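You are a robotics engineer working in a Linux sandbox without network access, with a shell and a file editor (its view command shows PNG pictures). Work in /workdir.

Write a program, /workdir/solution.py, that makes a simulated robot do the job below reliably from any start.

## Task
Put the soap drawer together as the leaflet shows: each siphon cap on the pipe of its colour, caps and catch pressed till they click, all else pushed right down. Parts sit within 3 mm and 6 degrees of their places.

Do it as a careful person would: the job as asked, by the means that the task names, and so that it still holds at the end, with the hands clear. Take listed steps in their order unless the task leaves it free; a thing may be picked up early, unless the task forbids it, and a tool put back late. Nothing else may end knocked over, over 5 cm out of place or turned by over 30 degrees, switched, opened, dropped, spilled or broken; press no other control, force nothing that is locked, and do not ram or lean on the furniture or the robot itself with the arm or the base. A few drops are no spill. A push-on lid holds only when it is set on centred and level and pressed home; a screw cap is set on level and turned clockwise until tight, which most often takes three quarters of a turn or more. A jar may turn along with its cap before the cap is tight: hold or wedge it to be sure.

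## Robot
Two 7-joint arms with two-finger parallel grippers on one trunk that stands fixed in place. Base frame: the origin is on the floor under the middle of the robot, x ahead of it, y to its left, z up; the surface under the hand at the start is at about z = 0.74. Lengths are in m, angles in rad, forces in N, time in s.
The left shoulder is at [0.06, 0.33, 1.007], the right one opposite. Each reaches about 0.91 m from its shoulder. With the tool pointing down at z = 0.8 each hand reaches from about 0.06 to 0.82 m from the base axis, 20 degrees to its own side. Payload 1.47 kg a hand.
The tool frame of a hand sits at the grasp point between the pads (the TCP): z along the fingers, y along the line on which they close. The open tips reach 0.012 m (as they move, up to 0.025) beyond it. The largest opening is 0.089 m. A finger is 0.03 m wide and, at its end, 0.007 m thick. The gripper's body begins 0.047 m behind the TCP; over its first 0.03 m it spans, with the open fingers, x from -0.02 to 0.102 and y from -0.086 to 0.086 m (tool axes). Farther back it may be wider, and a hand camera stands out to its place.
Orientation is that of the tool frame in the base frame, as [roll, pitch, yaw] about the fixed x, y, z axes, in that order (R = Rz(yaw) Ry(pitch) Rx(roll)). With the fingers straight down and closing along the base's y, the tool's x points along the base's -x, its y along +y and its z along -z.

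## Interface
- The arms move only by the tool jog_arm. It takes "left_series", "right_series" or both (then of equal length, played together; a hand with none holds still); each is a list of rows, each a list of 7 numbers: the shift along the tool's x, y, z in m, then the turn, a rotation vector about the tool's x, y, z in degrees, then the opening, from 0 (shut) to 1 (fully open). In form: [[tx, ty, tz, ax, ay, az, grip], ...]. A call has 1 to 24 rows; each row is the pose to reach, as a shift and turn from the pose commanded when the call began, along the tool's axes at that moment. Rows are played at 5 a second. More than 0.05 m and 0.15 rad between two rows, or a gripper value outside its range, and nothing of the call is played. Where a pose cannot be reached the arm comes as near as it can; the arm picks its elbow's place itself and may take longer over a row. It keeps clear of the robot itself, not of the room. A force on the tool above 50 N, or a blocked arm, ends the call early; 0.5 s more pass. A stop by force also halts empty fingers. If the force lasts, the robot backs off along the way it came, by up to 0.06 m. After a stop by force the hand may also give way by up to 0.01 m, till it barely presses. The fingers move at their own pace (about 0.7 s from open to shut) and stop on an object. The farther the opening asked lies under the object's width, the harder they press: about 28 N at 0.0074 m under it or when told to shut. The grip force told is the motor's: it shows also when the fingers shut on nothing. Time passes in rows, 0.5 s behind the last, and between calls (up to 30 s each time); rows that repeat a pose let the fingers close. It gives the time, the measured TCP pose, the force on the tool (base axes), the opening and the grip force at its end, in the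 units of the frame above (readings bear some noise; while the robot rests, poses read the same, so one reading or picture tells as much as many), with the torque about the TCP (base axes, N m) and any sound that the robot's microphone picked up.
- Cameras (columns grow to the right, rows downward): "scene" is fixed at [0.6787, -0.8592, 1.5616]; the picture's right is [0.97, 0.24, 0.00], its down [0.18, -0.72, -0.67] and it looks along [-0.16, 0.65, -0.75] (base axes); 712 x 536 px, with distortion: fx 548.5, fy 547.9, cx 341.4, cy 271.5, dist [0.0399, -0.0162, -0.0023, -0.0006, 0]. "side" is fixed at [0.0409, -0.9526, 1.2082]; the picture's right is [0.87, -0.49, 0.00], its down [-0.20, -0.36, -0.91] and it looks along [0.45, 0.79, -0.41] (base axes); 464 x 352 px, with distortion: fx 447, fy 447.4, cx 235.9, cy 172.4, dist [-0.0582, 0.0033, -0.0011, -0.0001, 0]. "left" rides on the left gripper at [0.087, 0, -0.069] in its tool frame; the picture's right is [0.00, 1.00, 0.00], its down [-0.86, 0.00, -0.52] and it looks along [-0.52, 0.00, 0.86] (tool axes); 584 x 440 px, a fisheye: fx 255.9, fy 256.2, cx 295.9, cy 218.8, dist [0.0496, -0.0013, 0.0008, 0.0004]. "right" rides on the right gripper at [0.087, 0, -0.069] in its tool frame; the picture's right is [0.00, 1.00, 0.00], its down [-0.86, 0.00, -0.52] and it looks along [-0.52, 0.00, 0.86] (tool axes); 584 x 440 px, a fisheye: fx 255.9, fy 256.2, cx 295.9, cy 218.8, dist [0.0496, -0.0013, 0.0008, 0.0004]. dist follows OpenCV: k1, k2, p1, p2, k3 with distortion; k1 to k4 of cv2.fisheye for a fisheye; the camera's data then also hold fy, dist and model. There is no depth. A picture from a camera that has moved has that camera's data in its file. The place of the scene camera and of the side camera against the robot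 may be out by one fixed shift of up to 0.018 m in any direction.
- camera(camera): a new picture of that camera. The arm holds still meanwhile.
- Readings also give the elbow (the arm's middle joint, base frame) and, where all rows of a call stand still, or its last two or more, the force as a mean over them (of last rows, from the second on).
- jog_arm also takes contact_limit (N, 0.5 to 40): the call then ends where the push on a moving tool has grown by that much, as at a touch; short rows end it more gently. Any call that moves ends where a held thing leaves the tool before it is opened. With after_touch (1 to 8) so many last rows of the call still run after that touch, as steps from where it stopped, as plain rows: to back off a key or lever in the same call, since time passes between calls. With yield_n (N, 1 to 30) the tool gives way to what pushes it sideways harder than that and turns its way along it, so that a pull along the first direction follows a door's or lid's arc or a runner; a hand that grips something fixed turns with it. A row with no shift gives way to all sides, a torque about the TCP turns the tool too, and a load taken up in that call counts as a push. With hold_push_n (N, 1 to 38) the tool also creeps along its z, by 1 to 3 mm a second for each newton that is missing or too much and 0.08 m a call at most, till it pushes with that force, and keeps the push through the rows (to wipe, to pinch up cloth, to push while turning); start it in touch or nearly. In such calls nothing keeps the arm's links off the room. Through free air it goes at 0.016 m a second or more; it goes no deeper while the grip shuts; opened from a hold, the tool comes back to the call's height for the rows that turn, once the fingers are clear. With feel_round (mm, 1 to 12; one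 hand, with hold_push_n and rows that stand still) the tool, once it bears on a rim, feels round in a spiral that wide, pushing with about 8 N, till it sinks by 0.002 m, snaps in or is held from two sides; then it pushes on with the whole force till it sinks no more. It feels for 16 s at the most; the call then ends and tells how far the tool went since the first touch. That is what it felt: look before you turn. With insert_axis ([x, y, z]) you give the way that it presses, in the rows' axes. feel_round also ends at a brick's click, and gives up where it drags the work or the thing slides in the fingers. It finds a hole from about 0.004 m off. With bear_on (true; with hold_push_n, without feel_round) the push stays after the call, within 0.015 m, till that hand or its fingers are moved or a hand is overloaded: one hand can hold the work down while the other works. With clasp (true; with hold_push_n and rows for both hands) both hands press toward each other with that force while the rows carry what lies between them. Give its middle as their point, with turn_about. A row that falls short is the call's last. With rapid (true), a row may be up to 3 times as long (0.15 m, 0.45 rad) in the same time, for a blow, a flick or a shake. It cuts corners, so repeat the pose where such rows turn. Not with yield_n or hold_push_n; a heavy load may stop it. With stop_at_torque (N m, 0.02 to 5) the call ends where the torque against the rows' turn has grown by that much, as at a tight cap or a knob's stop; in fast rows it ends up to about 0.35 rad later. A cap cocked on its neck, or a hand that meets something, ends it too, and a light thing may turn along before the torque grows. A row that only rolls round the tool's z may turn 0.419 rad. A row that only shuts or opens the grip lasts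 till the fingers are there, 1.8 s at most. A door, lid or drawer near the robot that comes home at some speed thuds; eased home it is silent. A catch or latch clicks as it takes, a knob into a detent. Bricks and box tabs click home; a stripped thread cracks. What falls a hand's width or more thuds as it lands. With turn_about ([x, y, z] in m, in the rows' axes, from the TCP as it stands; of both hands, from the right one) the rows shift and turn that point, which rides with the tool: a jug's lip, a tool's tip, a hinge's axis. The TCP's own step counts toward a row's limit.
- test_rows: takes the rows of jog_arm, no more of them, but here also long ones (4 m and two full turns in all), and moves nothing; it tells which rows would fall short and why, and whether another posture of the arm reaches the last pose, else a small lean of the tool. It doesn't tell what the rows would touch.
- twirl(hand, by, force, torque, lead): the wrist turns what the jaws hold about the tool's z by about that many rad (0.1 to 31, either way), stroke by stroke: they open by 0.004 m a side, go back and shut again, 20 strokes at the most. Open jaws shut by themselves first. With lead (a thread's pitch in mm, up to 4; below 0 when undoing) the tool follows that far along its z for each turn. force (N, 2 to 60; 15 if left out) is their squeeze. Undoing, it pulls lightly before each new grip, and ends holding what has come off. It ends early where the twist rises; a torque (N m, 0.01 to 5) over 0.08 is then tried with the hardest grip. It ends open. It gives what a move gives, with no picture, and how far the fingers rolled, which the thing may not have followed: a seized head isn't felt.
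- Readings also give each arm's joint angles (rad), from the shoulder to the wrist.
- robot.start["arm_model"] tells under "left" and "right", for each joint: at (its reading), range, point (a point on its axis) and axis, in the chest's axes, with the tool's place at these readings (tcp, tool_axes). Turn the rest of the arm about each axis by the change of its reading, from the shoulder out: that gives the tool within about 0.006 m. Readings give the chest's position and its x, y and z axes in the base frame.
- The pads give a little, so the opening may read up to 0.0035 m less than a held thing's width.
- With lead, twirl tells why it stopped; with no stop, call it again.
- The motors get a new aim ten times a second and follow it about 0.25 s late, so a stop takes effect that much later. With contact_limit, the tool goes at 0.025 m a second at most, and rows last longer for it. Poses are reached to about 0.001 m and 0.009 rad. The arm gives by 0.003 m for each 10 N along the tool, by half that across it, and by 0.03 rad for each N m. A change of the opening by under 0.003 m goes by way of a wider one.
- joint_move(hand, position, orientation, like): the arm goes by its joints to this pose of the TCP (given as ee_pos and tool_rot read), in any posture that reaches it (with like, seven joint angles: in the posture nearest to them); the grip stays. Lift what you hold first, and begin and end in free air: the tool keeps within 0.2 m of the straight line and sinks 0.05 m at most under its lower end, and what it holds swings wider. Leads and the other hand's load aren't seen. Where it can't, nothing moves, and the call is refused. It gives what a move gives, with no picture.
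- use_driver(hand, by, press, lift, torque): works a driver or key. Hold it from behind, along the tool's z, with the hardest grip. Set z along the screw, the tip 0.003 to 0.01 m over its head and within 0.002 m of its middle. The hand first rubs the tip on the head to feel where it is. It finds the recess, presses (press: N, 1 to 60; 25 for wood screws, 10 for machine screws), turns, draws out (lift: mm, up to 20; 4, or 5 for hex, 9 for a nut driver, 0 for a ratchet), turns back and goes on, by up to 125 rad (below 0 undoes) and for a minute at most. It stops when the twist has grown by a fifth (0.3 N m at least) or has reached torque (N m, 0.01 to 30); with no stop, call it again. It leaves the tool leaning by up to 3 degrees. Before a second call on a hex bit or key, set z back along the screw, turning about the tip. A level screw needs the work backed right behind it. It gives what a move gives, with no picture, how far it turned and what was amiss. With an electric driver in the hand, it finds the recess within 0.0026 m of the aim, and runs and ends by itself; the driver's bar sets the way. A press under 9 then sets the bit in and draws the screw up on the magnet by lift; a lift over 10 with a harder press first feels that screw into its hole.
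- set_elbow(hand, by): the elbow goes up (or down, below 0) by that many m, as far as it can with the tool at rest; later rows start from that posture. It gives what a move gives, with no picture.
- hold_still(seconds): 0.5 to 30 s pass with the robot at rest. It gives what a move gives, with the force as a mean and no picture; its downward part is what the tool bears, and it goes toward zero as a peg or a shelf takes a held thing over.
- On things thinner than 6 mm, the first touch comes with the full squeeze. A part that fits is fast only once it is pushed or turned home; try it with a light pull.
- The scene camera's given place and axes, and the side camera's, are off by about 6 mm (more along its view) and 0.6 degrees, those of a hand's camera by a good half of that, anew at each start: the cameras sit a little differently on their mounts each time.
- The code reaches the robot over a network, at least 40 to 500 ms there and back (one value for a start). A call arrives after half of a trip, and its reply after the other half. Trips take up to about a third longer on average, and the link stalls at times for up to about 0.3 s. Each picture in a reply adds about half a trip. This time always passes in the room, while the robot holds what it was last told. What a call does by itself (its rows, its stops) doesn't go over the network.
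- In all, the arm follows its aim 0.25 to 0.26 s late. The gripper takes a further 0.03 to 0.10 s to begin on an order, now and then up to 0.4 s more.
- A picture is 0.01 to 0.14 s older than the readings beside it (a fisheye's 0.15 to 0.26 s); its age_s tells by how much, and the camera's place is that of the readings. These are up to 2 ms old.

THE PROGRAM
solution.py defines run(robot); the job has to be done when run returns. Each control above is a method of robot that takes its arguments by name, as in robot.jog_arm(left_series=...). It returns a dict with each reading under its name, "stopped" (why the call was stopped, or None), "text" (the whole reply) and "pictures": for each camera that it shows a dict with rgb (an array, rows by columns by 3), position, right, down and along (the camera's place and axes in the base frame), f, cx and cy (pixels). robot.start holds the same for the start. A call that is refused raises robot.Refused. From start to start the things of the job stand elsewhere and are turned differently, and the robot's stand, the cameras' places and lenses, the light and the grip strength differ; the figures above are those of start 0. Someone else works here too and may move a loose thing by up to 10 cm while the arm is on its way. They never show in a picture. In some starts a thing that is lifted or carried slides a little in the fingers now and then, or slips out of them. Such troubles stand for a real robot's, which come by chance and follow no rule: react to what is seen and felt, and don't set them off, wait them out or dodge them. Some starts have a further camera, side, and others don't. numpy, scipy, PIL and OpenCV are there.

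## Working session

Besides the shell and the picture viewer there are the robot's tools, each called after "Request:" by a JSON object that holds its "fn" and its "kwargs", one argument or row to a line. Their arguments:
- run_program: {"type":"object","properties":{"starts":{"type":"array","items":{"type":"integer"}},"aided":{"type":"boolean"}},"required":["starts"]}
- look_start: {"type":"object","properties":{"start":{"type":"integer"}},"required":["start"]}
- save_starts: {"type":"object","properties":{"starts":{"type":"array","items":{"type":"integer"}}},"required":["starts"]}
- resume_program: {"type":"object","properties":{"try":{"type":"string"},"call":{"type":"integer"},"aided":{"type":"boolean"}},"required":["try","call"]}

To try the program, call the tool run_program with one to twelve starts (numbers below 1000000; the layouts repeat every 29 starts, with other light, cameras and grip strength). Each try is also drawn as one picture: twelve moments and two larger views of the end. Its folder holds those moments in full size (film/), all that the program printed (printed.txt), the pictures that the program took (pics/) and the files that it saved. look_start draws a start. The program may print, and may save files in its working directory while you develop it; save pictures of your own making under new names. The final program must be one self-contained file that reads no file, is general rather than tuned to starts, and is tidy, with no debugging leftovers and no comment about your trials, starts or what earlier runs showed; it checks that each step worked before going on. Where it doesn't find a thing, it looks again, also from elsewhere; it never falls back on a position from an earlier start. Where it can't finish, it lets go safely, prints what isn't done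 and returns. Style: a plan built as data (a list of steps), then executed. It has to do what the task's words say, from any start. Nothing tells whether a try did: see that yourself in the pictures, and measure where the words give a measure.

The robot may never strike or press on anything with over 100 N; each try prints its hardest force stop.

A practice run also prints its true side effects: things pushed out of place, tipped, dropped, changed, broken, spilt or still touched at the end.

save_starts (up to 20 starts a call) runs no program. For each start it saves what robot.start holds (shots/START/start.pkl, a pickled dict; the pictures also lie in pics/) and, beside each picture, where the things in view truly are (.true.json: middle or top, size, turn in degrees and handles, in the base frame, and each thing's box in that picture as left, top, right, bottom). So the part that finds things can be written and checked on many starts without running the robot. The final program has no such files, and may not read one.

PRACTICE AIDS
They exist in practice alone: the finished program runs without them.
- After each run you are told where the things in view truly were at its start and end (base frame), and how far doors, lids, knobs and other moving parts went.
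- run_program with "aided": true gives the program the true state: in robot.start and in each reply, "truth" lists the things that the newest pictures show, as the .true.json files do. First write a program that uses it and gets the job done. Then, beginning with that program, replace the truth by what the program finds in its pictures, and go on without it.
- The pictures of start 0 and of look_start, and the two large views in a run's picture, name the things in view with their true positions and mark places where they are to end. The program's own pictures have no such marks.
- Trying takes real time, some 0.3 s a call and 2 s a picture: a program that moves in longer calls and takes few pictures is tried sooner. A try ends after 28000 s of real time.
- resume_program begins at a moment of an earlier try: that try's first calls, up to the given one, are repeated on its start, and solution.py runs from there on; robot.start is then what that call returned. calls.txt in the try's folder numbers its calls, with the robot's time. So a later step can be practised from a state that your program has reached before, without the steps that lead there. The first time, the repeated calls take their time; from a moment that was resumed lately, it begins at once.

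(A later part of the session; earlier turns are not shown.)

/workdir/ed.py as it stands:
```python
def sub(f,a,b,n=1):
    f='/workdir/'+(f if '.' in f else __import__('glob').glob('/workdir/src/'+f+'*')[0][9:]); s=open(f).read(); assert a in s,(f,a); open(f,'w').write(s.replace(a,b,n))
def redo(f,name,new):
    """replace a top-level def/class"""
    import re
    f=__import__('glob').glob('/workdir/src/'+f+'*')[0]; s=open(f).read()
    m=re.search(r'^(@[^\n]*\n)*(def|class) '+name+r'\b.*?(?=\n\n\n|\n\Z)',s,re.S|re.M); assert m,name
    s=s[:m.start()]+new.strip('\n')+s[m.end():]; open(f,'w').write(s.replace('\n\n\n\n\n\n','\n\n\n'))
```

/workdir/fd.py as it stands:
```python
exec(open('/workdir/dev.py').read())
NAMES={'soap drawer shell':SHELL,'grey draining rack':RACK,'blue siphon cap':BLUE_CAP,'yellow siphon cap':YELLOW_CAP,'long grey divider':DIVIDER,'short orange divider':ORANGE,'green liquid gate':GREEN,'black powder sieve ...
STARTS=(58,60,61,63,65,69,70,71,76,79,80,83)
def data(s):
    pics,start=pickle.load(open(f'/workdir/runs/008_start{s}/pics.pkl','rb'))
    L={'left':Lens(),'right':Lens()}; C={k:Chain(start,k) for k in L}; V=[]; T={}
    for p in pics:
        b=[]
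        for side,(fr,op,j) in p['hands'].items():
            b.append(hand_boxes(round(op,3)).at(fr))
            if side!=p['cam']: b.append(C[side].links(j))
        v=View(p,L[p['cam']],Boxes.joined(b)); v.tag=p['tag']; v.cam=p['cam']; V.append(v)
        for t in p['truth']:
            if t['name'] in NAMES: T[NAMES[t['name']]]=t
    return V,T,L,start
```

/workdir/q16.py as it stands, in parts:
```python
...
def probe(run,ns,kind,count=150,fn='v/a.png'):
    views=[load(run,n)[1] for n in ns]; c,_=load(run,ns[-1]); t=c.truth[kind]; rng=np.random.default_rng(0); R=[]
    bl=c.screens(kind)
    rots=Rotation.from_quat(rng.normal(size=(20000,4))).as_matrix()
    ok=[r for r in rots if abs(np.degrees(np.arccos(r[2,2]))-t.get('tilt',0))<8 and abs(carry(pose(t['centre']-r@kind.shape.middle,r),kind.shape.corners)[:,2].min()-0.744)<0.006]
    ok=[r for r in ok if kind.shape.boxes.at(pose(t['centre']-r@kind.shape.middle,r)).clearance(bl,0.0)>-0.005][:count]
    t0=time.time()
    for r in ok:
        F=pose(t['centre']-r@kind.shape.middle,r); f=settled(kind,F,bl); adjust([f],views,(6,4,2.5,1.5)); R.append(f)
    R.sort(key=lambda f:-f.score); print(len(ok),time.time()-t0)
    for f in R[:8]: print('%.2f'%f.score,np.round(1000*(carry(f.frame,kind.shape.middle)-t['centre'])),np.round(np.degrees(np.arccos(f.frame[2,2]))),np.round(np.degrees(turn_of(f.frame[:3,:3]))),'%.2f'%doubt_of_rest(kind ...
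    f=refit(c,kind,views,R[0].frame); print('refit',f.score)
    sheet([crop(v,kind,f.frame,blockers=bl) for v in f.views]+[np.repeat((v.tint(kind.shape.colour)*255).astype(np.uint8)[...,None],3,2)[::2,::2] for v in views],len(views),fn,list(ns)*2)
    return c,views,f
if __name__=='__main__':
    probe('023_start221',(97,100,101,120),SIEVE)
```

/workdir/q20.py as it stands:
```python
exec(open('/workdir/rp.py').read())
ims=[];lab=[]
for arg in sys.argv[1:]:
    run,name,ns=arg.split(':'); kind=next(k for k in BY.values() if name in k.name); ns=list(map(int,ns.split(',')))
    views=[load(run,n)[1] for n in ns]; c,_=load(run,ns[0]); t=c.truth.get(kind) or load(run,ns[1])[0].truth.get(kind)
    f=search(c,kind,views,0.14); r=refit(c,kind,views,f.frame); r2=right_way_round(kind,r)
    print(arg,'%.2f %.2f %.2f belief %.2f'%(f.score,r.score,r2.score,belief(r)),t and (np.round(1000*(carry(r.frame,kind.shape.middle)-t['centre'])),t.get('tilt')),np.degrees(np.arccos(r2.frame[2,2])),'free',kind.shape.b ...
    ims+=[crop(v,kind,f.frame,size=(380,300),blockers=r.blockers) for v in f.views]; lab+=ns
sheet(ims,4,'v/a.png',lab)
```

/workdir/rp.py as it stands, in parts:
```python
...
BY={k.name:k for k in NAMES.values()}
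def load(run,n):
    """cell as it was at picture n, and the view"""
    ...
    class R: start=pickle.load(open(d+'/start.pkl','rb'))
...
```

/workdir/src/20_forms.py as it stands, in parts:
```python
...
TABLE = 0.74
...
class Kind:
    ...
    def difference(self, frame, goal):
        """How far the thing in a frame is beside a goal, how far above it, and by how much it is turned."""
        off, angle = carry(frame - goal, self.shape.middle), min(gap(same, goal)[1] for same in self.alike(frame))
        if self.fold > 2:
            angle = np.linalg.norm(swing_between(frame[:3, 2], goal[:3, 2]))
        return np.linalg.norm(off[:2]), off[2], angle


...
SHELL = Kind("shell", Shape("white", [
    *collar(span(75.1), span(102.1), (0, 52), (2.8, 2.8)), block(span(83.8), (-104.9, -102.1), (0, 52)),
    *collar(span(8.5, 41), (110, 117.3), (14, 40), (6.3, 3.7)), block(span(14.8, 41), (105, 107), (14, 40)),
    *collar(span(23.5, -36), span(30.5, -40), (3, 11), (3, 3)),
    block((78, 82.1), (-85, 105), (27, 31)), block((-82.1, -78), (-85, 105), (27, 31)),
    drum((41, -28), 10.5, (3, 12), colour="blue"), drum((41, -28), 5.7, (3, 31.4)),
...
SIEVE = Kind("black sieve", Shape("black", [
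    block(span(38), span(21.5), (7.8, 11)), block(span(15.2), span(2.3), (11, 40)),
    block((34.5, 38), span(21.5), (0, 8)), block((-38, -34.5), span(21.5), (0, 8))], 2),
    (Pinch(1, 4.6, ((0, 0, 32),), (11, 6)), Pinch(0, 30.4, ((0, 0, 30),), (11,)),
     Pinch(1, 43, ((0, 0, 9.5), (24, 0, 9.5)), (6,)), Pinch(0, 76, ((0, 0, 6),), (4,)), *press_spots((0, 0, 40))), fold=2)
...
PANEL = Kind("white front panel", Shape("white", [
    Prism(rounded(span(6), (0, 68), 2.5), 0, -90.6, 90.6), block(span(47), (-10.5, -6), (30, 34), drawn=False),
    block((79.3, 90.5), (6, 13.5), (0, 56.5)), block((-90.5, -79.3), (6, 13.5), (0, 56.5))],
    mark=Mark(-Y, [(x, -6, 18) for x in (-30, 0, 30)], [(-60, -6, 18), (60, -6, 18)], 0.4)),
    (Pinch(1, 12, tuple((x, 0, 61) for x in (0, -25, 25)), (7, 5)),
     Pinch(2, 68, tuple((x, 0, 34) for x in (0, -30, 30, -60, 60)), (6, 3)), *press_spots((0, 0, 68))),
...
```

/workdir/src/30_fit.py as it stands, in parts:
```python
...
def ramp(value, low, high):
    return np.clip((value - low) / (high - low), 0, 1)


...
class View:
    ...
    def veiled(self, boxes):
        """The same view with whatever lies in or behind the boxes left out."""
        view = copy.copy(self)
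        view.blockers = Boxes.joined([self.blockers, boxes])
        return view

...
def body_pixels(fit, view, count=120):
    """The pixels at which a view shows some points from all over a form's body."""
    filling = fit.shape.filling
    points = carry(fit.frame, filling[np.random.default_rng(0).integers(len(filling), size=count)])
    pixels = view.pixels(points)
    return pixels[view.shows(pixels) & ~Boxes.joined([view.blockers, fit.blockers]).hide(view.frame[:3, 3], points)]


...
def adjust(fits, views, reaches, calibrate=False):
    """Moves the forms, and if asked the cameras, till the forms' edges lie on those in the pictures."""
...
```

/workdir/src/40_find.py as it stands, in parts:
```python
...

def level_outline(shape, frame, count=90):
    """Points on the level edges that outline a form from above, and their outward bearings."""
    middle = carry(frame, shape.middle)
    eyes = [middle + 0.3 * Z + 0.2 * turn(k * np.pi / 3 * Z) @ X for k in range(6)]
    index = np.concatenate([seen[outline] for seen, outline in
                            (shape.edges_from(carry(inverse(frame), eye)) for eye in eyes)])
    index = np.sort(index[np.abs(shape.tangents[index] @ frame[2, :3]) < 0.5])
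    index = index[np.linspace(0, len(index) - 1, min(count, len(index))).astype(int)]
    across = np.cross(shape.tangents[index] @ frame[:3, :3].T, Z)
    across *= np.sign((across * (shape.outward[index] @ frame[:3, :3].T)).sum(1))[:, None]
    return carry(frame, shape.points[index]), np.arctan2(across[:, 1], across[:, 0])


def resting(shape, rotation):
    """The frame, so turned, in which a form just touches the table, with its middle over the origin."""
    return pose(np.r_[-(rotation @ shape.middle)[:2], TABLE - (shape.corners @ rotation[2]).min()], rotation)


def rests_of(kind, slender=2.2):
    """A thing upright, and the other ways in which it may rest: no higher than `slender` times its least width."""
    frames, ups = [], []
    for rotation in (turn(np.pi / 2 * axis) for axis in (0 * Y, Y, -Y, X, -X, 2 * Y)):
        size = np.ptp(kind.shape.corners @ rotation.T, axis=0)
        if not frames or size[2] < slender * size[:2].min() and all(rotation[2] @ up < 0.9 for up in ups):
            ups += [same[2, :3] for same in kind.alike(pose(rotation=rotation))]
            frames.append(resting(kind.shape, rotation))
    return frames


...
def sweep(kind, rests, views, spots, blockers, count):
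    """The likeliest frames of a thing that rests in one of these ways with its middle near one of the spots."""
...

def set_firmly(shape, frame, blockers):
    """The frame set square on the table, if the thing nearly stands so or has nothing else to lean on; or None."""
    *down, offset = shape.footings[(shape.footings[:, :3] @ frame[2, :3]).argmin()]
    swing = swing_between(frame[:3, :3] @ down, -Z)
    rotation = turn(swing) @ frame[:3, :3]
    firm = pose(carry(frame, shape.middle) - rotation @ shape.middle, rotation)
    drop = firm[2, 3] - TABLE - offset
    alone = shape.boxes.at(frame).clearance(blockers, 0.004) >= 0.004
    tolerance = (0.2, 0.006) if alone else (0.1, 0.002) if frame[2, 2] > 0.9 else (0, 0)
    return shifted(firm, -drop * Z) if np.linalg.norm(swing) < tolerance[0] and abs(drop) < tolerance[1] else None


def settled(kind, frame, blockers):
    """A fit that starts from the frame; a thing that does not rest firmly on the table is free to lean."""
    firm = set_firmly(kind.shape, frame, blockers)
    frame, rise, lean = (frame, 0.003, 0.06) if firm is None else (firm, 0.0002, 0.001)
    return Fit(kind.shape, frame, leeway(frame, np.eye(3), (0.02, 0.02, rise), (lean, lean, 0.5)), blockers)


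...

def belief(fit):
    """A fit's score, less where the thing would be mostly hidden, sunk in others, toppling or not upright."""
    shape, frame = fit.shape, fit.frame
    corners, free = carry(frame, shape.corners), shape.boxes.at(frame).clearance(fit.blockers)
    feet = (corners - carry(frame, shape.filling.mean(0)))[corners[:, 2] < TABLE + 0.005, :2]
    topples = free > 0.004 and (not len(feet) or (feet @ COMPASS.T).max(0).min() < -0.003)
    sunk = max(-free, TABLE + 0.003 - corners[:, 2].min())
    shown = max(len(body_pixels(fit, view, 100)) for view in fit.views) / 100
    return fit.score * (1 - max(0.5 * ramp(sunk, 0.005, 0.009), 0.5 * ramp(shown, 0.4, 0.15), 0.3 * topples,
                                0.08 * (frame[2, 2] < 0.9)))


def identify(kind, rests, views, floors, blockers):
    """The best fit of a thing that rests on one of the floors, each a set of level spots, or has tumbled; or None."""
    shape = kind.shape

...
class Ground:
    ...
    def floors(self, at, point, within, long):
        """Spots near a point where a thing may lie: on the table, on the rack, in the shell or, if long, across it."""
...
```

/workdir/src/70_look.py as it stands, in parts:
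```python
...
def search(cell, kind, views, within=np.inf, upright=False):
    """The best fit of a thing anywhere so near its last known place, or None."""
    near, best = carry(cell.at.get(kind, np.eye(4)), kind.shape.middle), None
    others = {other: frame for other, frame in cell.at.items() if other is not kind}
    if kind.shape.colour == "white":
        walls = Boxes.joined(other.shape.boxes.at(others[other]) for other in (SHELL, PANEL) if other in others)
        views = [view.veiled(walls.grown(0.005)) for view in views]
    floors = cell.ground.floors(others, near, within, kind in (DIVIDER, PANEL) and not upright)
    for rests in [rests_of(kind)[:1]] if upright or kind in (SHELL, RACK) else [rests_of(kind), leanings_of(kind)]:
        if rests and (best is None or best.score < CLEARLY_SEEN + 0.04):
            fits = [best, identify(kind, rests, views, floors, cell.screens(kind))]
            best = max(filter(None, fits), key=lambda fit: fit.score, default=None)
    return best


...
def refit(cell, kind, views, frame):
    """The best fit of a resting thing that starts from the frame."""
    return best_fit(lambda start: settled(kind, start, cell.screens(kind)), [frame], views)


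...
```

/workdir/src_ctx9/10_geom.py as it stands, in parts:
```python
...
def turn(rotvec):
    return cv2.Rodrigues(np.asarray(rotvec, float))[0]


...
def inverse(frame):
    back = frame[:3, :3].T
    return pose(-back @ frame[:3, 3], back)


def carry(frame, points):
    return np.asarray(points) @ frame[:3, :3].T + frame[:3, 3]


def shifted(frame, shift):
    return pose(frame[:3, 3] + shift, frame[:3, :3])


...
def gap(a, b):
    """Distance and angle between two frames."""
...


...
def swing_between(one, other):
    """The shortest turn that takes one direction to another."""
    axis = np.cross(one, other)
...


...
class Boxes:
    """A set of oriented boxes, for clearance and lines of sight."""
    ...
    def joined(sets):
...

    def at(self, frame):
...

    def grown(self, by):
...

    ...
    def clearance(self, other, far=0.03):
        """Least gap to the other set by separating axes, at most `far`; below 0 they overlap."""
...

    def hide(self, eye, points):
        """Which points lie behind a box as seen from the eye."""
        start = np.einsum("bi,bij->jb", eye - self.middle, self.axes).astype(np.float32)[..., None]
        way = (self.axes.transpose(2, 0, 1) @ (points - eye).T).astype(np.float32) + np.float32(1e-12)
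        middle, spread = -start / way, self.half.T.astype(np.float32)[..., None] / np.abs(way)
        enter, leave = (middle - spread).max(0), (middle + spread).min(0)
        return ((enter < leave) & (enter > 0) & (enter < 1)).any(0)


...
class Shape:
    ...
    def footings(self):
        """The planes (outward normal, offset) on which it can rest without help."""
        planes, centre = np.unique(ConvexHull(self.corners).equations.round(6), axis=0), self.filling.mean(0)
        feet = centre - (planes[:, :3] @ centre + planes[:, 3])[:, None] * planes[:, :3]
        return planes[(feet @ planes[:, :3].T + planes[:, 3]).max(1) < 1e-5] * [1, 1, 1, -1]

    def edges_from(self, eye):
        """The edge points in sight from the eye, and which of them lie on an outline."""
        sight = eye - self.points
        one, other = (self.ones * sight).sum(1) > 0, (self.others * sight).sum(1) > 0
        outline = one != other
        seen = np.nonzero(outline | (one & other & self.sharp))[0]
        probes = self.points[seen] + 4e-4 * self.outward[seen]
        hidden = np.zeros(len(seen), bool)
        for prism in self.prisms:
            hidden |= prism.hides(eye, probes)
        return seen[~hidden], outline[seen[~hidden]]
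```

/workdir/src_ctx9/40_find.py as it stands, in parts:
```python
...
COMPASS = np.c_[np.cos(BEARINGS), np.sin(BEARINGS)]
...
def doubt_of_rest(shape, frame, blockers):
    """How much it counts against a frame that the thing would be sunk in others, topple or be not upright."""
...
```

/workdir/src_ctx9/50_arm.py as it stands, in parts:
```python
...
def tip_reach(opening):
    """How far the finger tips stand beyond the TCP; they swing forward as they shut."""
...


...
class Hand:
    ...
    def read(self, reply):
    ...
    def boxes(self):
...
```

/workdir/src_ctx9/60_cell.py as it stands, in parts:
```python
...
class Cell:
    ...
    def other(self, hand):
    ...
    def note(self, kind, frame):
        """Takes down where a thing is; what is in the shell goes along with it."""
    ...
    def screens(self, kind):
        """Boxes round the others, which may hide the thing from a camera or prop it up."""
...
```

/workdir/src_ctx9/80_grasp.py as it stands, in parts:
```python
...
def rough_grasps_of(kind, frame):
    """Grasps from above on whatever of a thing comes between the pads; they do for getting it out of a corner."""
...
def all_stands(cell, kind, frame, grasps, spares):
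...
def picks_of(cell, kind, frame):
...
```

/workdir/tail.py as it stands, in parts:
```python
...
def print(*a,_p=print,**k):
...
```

View /workdir/v/a.png

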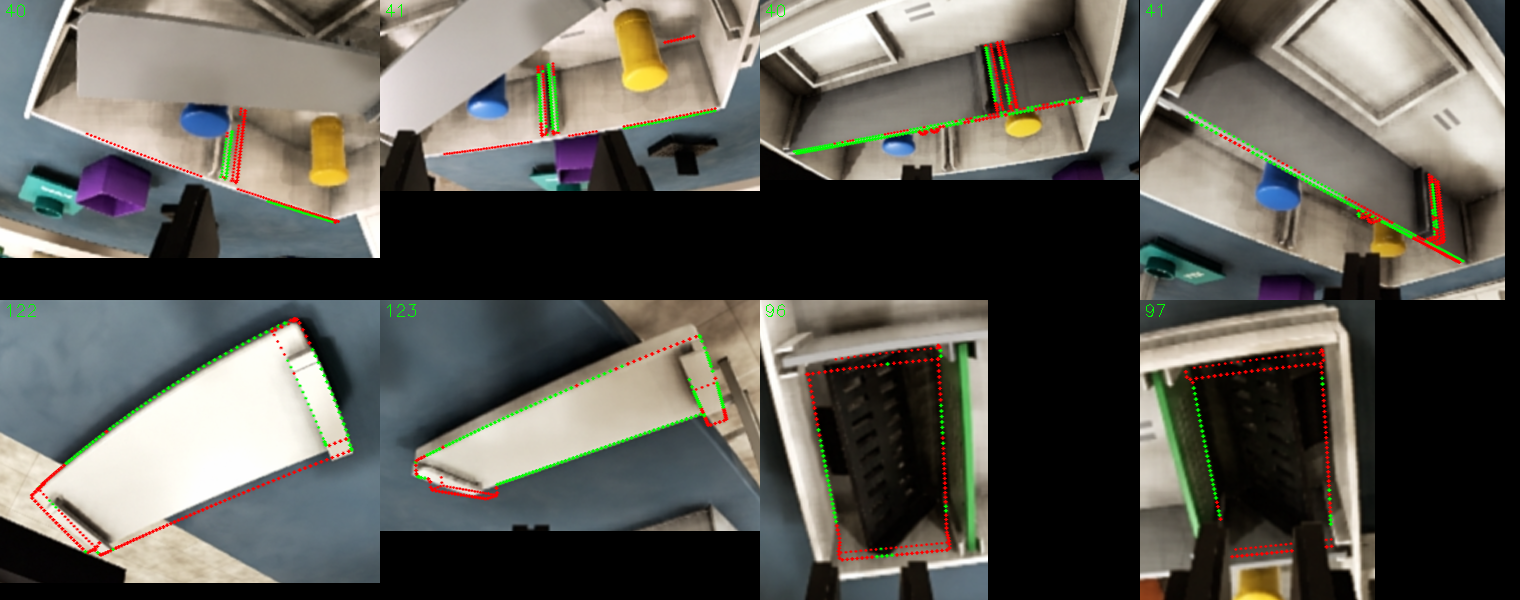

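```bash
cd /workdir; python - <<'E'
from ed import *
sub('10','''    def hide(self, eye, points):''','''    def hold(self, points):
        """Which points lie in a box."""
        return (np.abs((points - self.middle[:, None]) @ self.axes) < self.half[:, None]).all(2).any(0)

    def hide(self, eye, points):''')
redo('40','belief','''
def belief(fit):
    """A fit's score, less where the thing would be mostly hidden, sunk in others, toppling or not upright,
    or where it is white and lies so close along another that the edges may be that one's."""
    shape, frame = fit.shape, fit.frame
    corners, free = carry(frame, shape.corners), shape.boxes.at(frame).clearance(fit.blockers)
    filling = carry(frame, shape.filling)
    feet = (corners - filling.mean(0))[corners[:, 2] < TABLE + 0.005, :2]
    topples = free > 0.004 and (not len(feet) or (feet @ COMPASS.T).max(0).min() < -0.003)
    sunk = max(-free, TABLE + 0.003 - corners[:, 2].min())
    shown = max(len(body_pixels(fit, view, 100)) for view in fit.views) / 100
    alongside = (fit.blockers.grown(0.008).hold(filling) & (filling[:, 2] > TABLE + 0.016)).mean()
    grave = max(ramp(sunk, 0.005, 0.009), ramp(shown, 0.4, 0.15), ramp(alongside, 0.35, 0.6) * (shape.colour == "white"))
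    return fit.score * (1 - max(0.5 * grave, 0.3 * topples, 0.08 * (frame[2, 2] < 0.9)))
''')
sub('q16.py','doubt_of_rest(kind.shape,f.frame,bl)','belief(f)')
sub('q16.py','v.tint(kind.shape.colour)','v.tint("jet black")')
sub('q16.py','(97,100,101,120)','(96,97,100,101)')
sub('q16.py',"print('refit',f.score)","print('refit',f.score,[round(refit(c,kind,views[k:k+2],f.frame).score,2) for k in range(3)])")
E
python q20.py 023_start209:grey:40,41 023_start203:grey:40,41 ; python q16.py
```

```text
023_start209:grey:40,41 0.44 0.47 0.47 belief 0.43 (array([ 0.,  0., -0.]), 90) 91.04729409192909 free -0.0014317718387243036 [85, 90]
023_start203:grey:40,41 0.43 0.47 0.47 belief 0.37 (array([ 7., -4., -2.]), 0) 0.4555277315577284 free -0.004740430070491815 [79, 80]
26 1.797936201095581
0.25 [-0. -0. -0.] 124.0 [102.  82.  45.] 0.23
0.24 [ 0.  0. -1.] 125.0 [-85. 105. -55.] 0.23
0.24 [-0. -0. -0.] 125.0 [-84. 105. -53.] 0.22
0.21 [0. 0. 0.] 129.0 [107.  82.  42.] 0.19
0.20 [-1.  1. -1.] 121.0 [-80. 106. -58.] 0.18
0.20 [-0.  0. -1.] 122.0 [-80. 105. -56.] 0.18
0.19 [-0. -0. -0.] 126.0 [106.  80.  45.] 0.18
0.19 [ 0. -0.  1.] 126.0 [-89. 104. -54.] 0.17
refit 0.32133348812365103 [np.float64(0.37), np.float64(0.38), np.float64(0.32)]
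```

View /workdir/v/a.png

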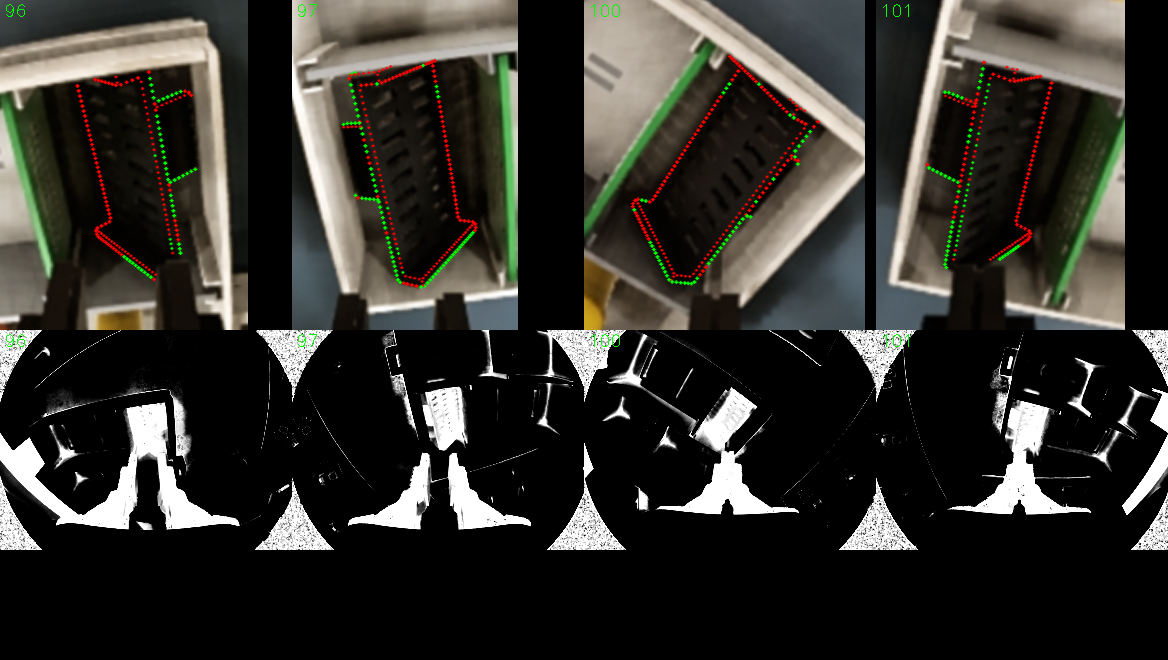

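```bash
cd /workdir; grep -n "rests_of\|footings" src/*.py; cat > q21.py <<'E'
exec(open('/workdir/rp.py').read())
for kind in BY.values():
    s=kind.shape; centre=s.filling.mean(0); out=[]
    for *down,off in s.footings:
        down=np.array(down); h=off-down@centre
        feet=s.corners[s.corners@down>off-0.0003]-centre; R=turn(swing_between(down,-Z)); m=((feet@R.T)[:,:2]@COMPASS.T).max(0).min()
        out.append((np.degrees(np.arctan2(m,h)),np.round(down,2),h*1000))
    out.sort(key=lambda o:-o[0]); print(kind.name,len(out),[len(rests_of(kind)),len(rests_of(kind,1.5))]); print('   ','; '.join('%.0f° %s h%.0f'%o for o in out[:10]))
E
python q21.py
```

```text
src/10_geom.py:239:    def footings(self):
src/40_find.py:43:def rests_of(kind, slender=2.2):
src/40_find.py:175:    *down, offset = shape.footings[(shape.footings[:, :3] @ frame[2, :3]).argmin()]
src/70_look.py:84:    for rests in [rests_of(kind)[:1]] if upright or kind in (SHELL, RACK) else [rests_of(kind), leanings_of(kind)]:
src/95_plan.py:37:    return rests_of(kind, 1.5)[0 if kind.stands else 1:]
src/95_plan.py:45:            ("put down", lambda: kind.stands and best_stopover(cell, kind, picks, rests_of(kind)[:1], goal)),
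shell 8 [2, 2]
    80° [-0. -0. -1.] h14; 68° [0. 0. 1.] h38; 9° [ 1.    0.01 -0.  ] h81; 9° [-1.    0.01 -0.  ] h85; 8° [ 0. -1.  0.] h103; 3° [-0.15  0.99 -0.03] h117; 3° [ 0.99  0.03 -0.15] h80; 3° [-0.99  0.03 -0.15] h84
rack 6 [2, 2]
    87° [-0. -0. -1.] h5; 73° [0. 0. 1.] h19; 2° [-1. -0. -0.] h84; 2° [1. 0. 0.] h86; 1° [0. 1. 0.] h125; 1° [ 0. -1. -0.] h125
blue cap 26 [3, 3]
    42° [-0. -0.  1.] h13; 29° [ 0.  0. -1.] h18; 17° [ 0.79  0.61 -0.07] h11; 17° [-0.13 -0.99 -0.07] h11; 17° [ 0.61 -0.79 -0.07] h11; 17° [-0.99  0.13 -0.07] h11; 17° [ 0.99 -0.13 -0.07] h11; 17° [ 0.13 -0.99 -0.07] h11; 17° [ 0.13  0.99 -0.07] h11; 17° [-0.99 -0.13 -0.07] h11
yellow cap 26 [3, 3]
    42° [-0. -0.  1.] h13; 29° [ 0.  0. -1.] h18; 17° [ 0.79  0.61 -0.07] h11; 17° [-0.13 -0.99 -0.07] h11; 17° [ 0.61 -0.79 -0.07] h11; 17° [-0.99  0.13 -0.07] h11; 17° [ 0.99 -0.13 -0.07] h11; 17° [ 0.13 -0.99 -0.07] h11; 17° [ 0.13  0.99 -0.07] h11; 17° [-0.99 -0.13 -0.07] h11
long grey divider 8 [3, 3]
    77° [-1.   -0.04  0.  ] h6; 40° [-0.  0.  1.] h24; 17° [ 0.  0. -1.] h24; 13° [ 1. -0. -0.] h8; 6° [-0.16  0.    0.99] h24; 6° [ 0.16 -0.    0.99] h24; 1° [-0.  1. -0.] h98; 1° [-0. -1.  0.] h104
orange divider 6 [2, 2]
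    86° [-1.  0.  0.] h2; 86° [ 1. -0. -0.] h1; 18° [0. 0. 1.] h24; 4° [ 0. -0. -1.] h24; 3° [-0. -1. -0.] h34; 3° [0. 1. 0.] h34
green gate 6 [2, 2]
    86° [-1.  0.  0.] h2; 86° [ 1. -0. -0.] h1; 22° [0. 0. 1.] h22; 4° [ 0. -0. -1.] h22; 2° [-0. -1. -0.] h39; 2° [0. 1. 0.] h39
black sieve 6 [4, 3]
    62° [ 0. -0. -1.] h12; 35° [ 0.   -0.83  0.55] h18; 35° [0.   0.83 0.55] h18; 20° [-0.79 -0.    0.62] h30; 20° [ 0.79 -0.    0.62] h30; 10° [0. 0. 1.] h28
purple cup 6 [4, 3]
    57° [-0.  0.  1.] h18; 52° [ 0.  0. -1.] h18; 38° [1. 0. 0.] h23; 38° [-1. -0. -0.] h23; 31° [-0.  1. -0.] h30; 31° [-0. -1. -0.] h30
teal cover 8 [2, 2]
    66° [-0. -0. -1.] h15; 23° [0. 0. 1.] h14; 4° [ 0.94  0.   -0.34] h36; 4° [-0.94  0.   -0.34] h36; 0° [-1. -0. -0.] h37; 0° [ 1. -0. -0.] h37; 0° [-0. -1.  0.] h45; 0° [0. 1. 0.] h57
red catch 8 [4, 2]
    45° [0. 0. 1.] h9; 17° [ 0. -1.  0.] h7; 17° [0. 1. 0.] h7; 12° [-0.94 -0.   -0.35] h14; 12° [ 0.94 -0.   -0.35] h14; 9° [1. 0. 0.] h14; 9° [-1. -0. -0.] h14; 8° [-0. -0. -1.] h18
white front panel 7 [3, 3]
    60° [0. 1. 0.] h13; 31° [-0. -0.  1.] h34; 7° [-0. -0. -1.] h34; 6° [ 0.   -0.99  0.14] h11; 4° [ 1. -0. -0.] h91; 4° [-1.  0. -0.] h91; 2° [ 0. -1. -0.] h11
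```

```bash
cd /workdir; python - <<'E'
from ed import *
sub('10','''    def edges_from(self, eye):''','''    def footed(self, rotation):
        """The turn nearest to the given one in which it rests without help."""
        down = self.footings[(self.footings @ rotation[2]).argmin()]
        return turn(swing_between(rotation @ down, -Z)) @ rotation

    def edges_from(self, eye):''')
sub('10','''        """The planes (outward normal, offset) on which it can rest without help."""''','''        """The outward normals of the planes on which it can rest without help."""''')
sub('10','''        return planes[(feet @ planes[:, :3].T + planes[:, 3]).max(1) < 1e-5] * [1, 1, 1, -1]''','''        return planes[(feet @ planes[:, :3].T + planes[:, 3]).max(1) < 1e-5, :3]''')
redo('40','set_firmly','''
def set_firmly(shape, frame, blockers):
    """The frame set square on the table, if the thing nearly stands so or has nothing else to lean on; or None."""
    middle = carry(frame, shape.middle)
    firm = shifted(resting(shape, shape.footed(frame[:3, :3])), middle * [1, 1, 0])
    alone = shape.boxes.at(frame).clearance(blockers, 0.004) >= 0.004
    tolerance = (0.2, 0.006) if alone else (0.1, 0.002) if frame[2, 2] > 0.9 else (0, 0)
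    return firm if (np.abs([gap(firm, frame)[1], carry(firm, shape.middle)[2] - middle[2]]) < tolerance).all() else None
''')
sub('40','frames.append(resting(kind.shape, rotation))','frames.append(resting(kind.shape, kind.shape.footed(rotation)))')
sub('40','frame[2, :3]) < 0.5])','frame[2, :3]) < 0.85])')
sub('40','''def level_outline(shape, frame, count=90):
    """Points on the level edges that outline''','''def level_outline(shape, frame, count=90):
    """Points on the edges, upright ones aside, that outline''')
redo('40','belief','''
def belief(fit):
    """A fit's score, less where the thing would be mostly hidden, sunk in others, unsteady or not upright,
    or where it is white and lies so close along another that the edges may be that one's."""
    shape, frame = fit.shape, fit.frame
    corners, filling = carry(frame, shape.corners), carry(frame, shape.filling)
    free, lowest, centre = shape.boxes.at(frame).clearance(fit.blockers), corners[:, 2].min(), filling.mean(0)
    footing = ((corners - centre)[corners[:, 2] < lowest + 0.005, :2] @ COMPASS.T).max(0).min()
    topples = free > 0.004 and (lowest > TABLE + 0.005 or footing < -0.003)
    awry = 0.0 if frame[2, 2] > 0.9 else 0.08 if footing > 0.25 * (centre[2] - lowest) else 0.18
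    shown = max(len(body_pixels(fit, view, 100)) for view in fit.views) / 100
    alongside = (fit.blockers.grown(0.008).hold(filling) & (filling[:, 2] > TABLE + 0.016)).mean()
    grave = max(ramp(max(-free, TABLE + 0.003 - lowest), 0.005, 0.009), ramp(shown, 0.4, 0.15),
                ramp(alongside, 0.35, 0.6) * (shape.colour == "white"))
    return fit.score * (1 - max(0.5 * grave, 0.3 * topples, awry))
''')
E
cat > q22.py <<'E'
exec(open('/workdir/rp.py').read())
for kind in BY.values(): print(kind.name,[np.round(f[2,:3],2) for f in rests_of(kind)])
E
python q22.py; python q20.py 023_start221:sieve:96,97 023_start221:sieve:100,101 023_start221:sieve:119,120 023_start221:sieve:123,124
```

```text
shell [array([0., 0., 1.]), array([-0.,  0., -1.])]
rack [array([0., 0., 1.]), array([-0.,  0., -1.])]
blue cap [array([0., 0., 1.]), array([-0.99,  0.13,  0.07]), array([-0.,  0., -1.])]
yellow cap [array([0., 0., 1.]), array([-0.99,  0.13,  0.07]), array([-0.,  0., -1.])]
long grey divider [array([0., 0., 1.]), array([-1.,  0.,  0.]), array([ 1.  ,  0.04, -0.  ])]
orange divider [array([0., 0., 1.]), array([-1.,  0.,  0.])]
green gate [array([0., 0., 1.]), array([-1.,  0.,  0.])]
black sieve [array([0., 0., 1.]), array([-0.79,  0.  , -0.62]), array([ 0.  ,  0.83, -0.55]), array([-0.,  0., -1.])]
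purple cup [array([0., 0., 1.]), array([-1.,  0.,  0.]), array([0., 1., 0.]), array([-0.,  0., -1.])]
teal cover [array([0., 0., 1.]), array([-0.,  0., -1.])]
red catch [array([0., 0., 1.]), array([-1.,  0.,  0.]), array([0., 1., 0.]), array([-0.,  0., -1.])]
white front panel [array([0., 0., 1.]), array([0., 1., 0.]), array([ 0., -1.,  0.])]
023_start221:sieve:96,97 0.20 0.35 0.35 belief 0.29 (array([-9., -1., 16.]), 124) 178.46202896181967 free -0.00013811101887436106 [98, 89]
023_start221:sieve:100,101 0.28 0.33 0.33 belief 0.33 (array([-15.,   4.,  45.]), 124) 3.606391464088379 free -0.003694949975483602 [98, 91]
023_start221:sieve:119,120 0.23 0.45 0.45 belief 0.37 (array([-12.,   2.,  13.]), 124) 159.63264628720074 free -0.0027023260686738046 [100, 96]
023_start221:sieve:123,124 0.33 0.36 0.36 belief 0.33 (array([ 1., -0., -2.]), 124) 124.87378361928234 free -0.0020128054323382133 [99, 80]
```

View /workdir/v/a.png

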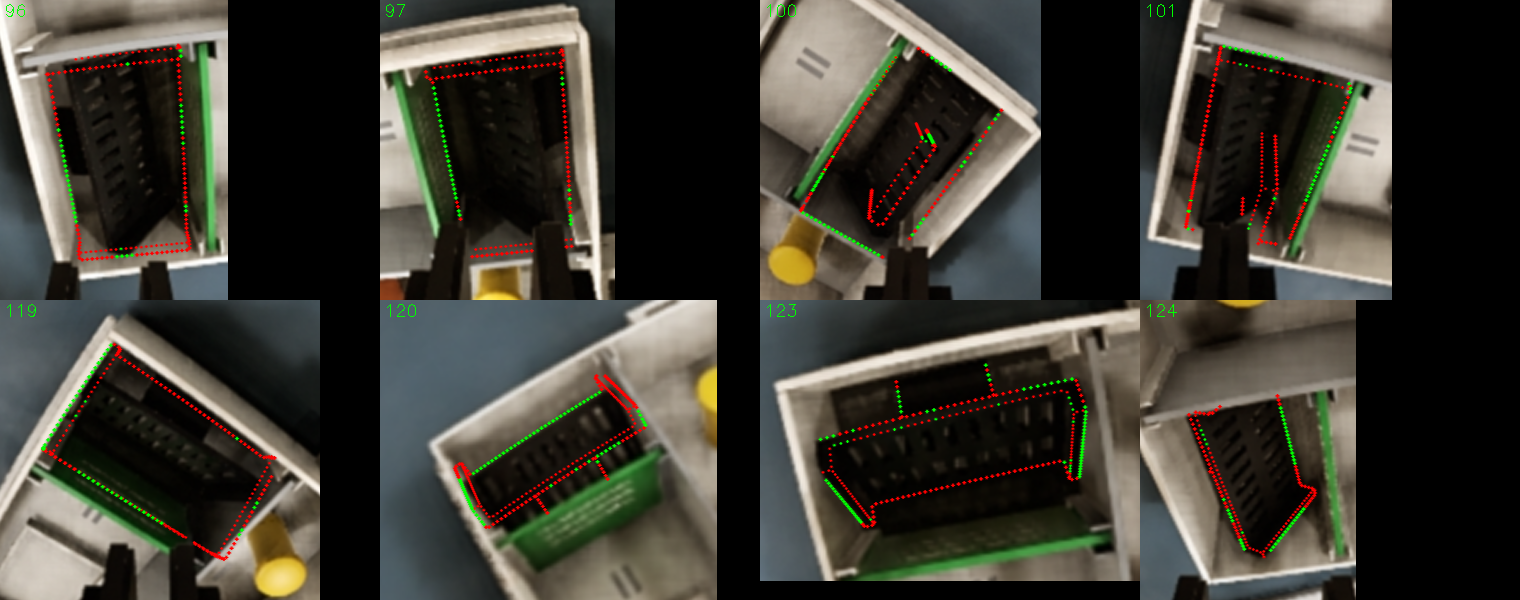

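```bash
cd /workdir; python - <<'E'
from ed import *
sub('70','''    if kind.shape.colour == "white":
        walls = Boxes.joined(other.shape.boxes.at(others[other]) for other in (SHELL, PANEL) if other in others)
        views = [view.veiled(walls.grown(0.005)) for view in views]
''','''    if margin := {"white": 0.005, "black": 0.003}.get(kind.shape.colour):
        walls = Boxes.joined(other.shape.boxes.at(others[other]) for other in {SHELL, PANEL, *cell.fitted} & set(others))
        views = [view.veiled(walls.grown(margin)) for view in views]
''')
E
python q20.py 023_start221:sieve:96,97 023_start221:sieve:100,101 023_start221:sieve:119,120 023_start221:sieve:123,124 023_start221:sieve:127,128  023_start221:sieve:97,98
```

```text
023_start221:sieve:96,97 0.19 0.30 0.30 belief 0.25 (array([-9.,  1.,  9.]), 124) 158.4358560796924 free -0.0050728913240524216 [88, 92]
023_start221:sieve:100,101 0.20 0.23 0.23 belief 0.21 (array([ 22., 132.,  15.]), 124) 128.7915883522529 free 0.0003382214996063698 [41, 0]
023_start221:sieve:119,120 0.31 0.39 0.39 belief 0.39 (array([-18.,   1.,  34.]), 124) 1.9036274508139435 free -0.005692641277572632 [80, 67]
023_start221:sieve:123,124 0.16 0.18 0.18 belief 0.15 (array([-18.,   3.,   8.]), 124) 130.4615372346354 free -0.005938736203777689 [79, 94]
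023_start221:sieve:127,128 0.30 0.38 0.38 belief 0.35 (array([1., 1., 1.]), 124) 123.34296274369045 free -0.0020806579940155657 [85, 63]
023_start221:sieve:97,98 0.19 0.30 0.30 belief 0.17 (array([-5.,  8., 11.]), 124) 161.45025694246266 free -0.006670018450131104 [72, 81]
```

```bash
cd /workdir; python - <<'E'
from ed import *
sub('70','''    if margin := {"white": 0.005, "black": 0.003}.get(kind.shape.colour):
        walls = Boxes.joined(other.shape.boxes.at(others[other]) for other in {SHELL, PANEL, *cell.fitted} & set(others))
        views = [view.veiled(walls.grown(margin)) for view in views]
''','''    if kind.shape.colour == "white":
        walls = Boxes.joined(other.shape.boxes.at(others[other]) for other in (SHELL, PANEL) if other in others)
        views = [view.veiled(walls.grown(0.005)) for view in views]
''')
E
cat > q23.py <<'E'
exec(open('/workdir/rp.py').read())
run='023_start221'; ns=(123,124); kind=SIEVE
views=[load(run,n)[1] for n in ns]; c,_=load(run,ns[0])
f=search(c,kind,views,0.14); r=refit(c,kind,views,f.frame); c.note(kind,r.frame)
S=inverse(c.at[SHELL]); print(np.round(carry(S@r.frame,kind.shape.corners[:8])*1000))
P=picks_of(c,kind,r.frame); print(len(P),[(p.grasp.width,p.opening,round(p.cost,2)) for p in P[:4]])
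P=all_stands(c,kind,r.frame,rough_grasps_of(kind,r.frame),(0.012,0.006,0.003)); print(len(P))
for p in P[:5]: print(round(p.grasp.width*1000),round(p.opening*1000),round(p.cost,2),np.round(carry(S@p.tool,tip_reach(p.opening)*Z)*1000),np.round((S@p.tool)[:3,1],2))
pickle.dump(S@r.frame,open('/tmp/sieve_true.pkl','wb'))
# what the sweep proposes
for ns in ((96,97),(100,101),(119,120)):
    views=[load(run,n)[1] for n in ns]; c,_=load(run,ns[0]); T=c.at[SHELL]@S@r.frame
    g=refit(c,kind,views,T); h=settled(kind,T,c.screens(kind)); adjust([h],views,(6,4,2.5,1.5))
    spots=c.ground.floors({SHELL:c.at[SHELL]},carry(T,kind.shape.middle),0.14,False)[-1]
    print(ns,'true refit %.2f belief %.2f plain %.2f'%(g.score,belief(g),belief(h)))
    for col in ('black','jet black'):
        SIEVE.shape.colour=col
        fr=sweep(kind,[shifted(x,0.004*Z) for x in rests_of(kind)[2:3]],views,spots,c.screens(kind),8)
        print('  ',col,[tuple(np.round(np.array(kind.difference(x,T))*[1000,1000,57]).astype(int).tolist()) for x in fr])
    SIEVE.shape.colour='black'
E
python q23.py
```

```text
[[  1.  64.   4.]
 [-74.  62.   4.]
 [-75.  86.  39.]
 [  1.  89.  40.]
 [  1.  67.   3.]
 [-75.  64.   2.]
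 [-75.  89.  38.]
 [  0.  91.  38.]]
0 []
0
(96, 97) true refit 0.37 belief 0.34 plain 0.28
   black [(3, 2, 3), (18, 2, 5), (15, 2, 111), (135, 2, 3), (120, 2, 89), (73, 2, 5), (120, 2, 80)]
   jet black [(3, 2, 3), (28, 2, 111), (18, 2, 5), (12, 2, 111), (8, 2, 112)]
(100, 101) true refit 0.33 belief 0.30 plain 0.30
   black [(142, 2, 17), (3, 2, 19), (1, 2, 10), (15, 2, 5), (96, 2, 12), (122, 2, 89), (18, 2, 111), (107, 2, 111)]
   jet black [(3, 2, 5), (24, 2, 112), (18, 2, 5), (8, 2, 111), (24, 2, 111)]
(119, 120) true refit 0.53 belief 0.48 plain 0.45
   black [(28, 2, 111), (65, 2, 111), (58, 2, 5), (9, 2, 12), (110, 2, 112), (73, 2, 19)]
   jet black [(18, 2, 111), (6, 2, 5)]
```

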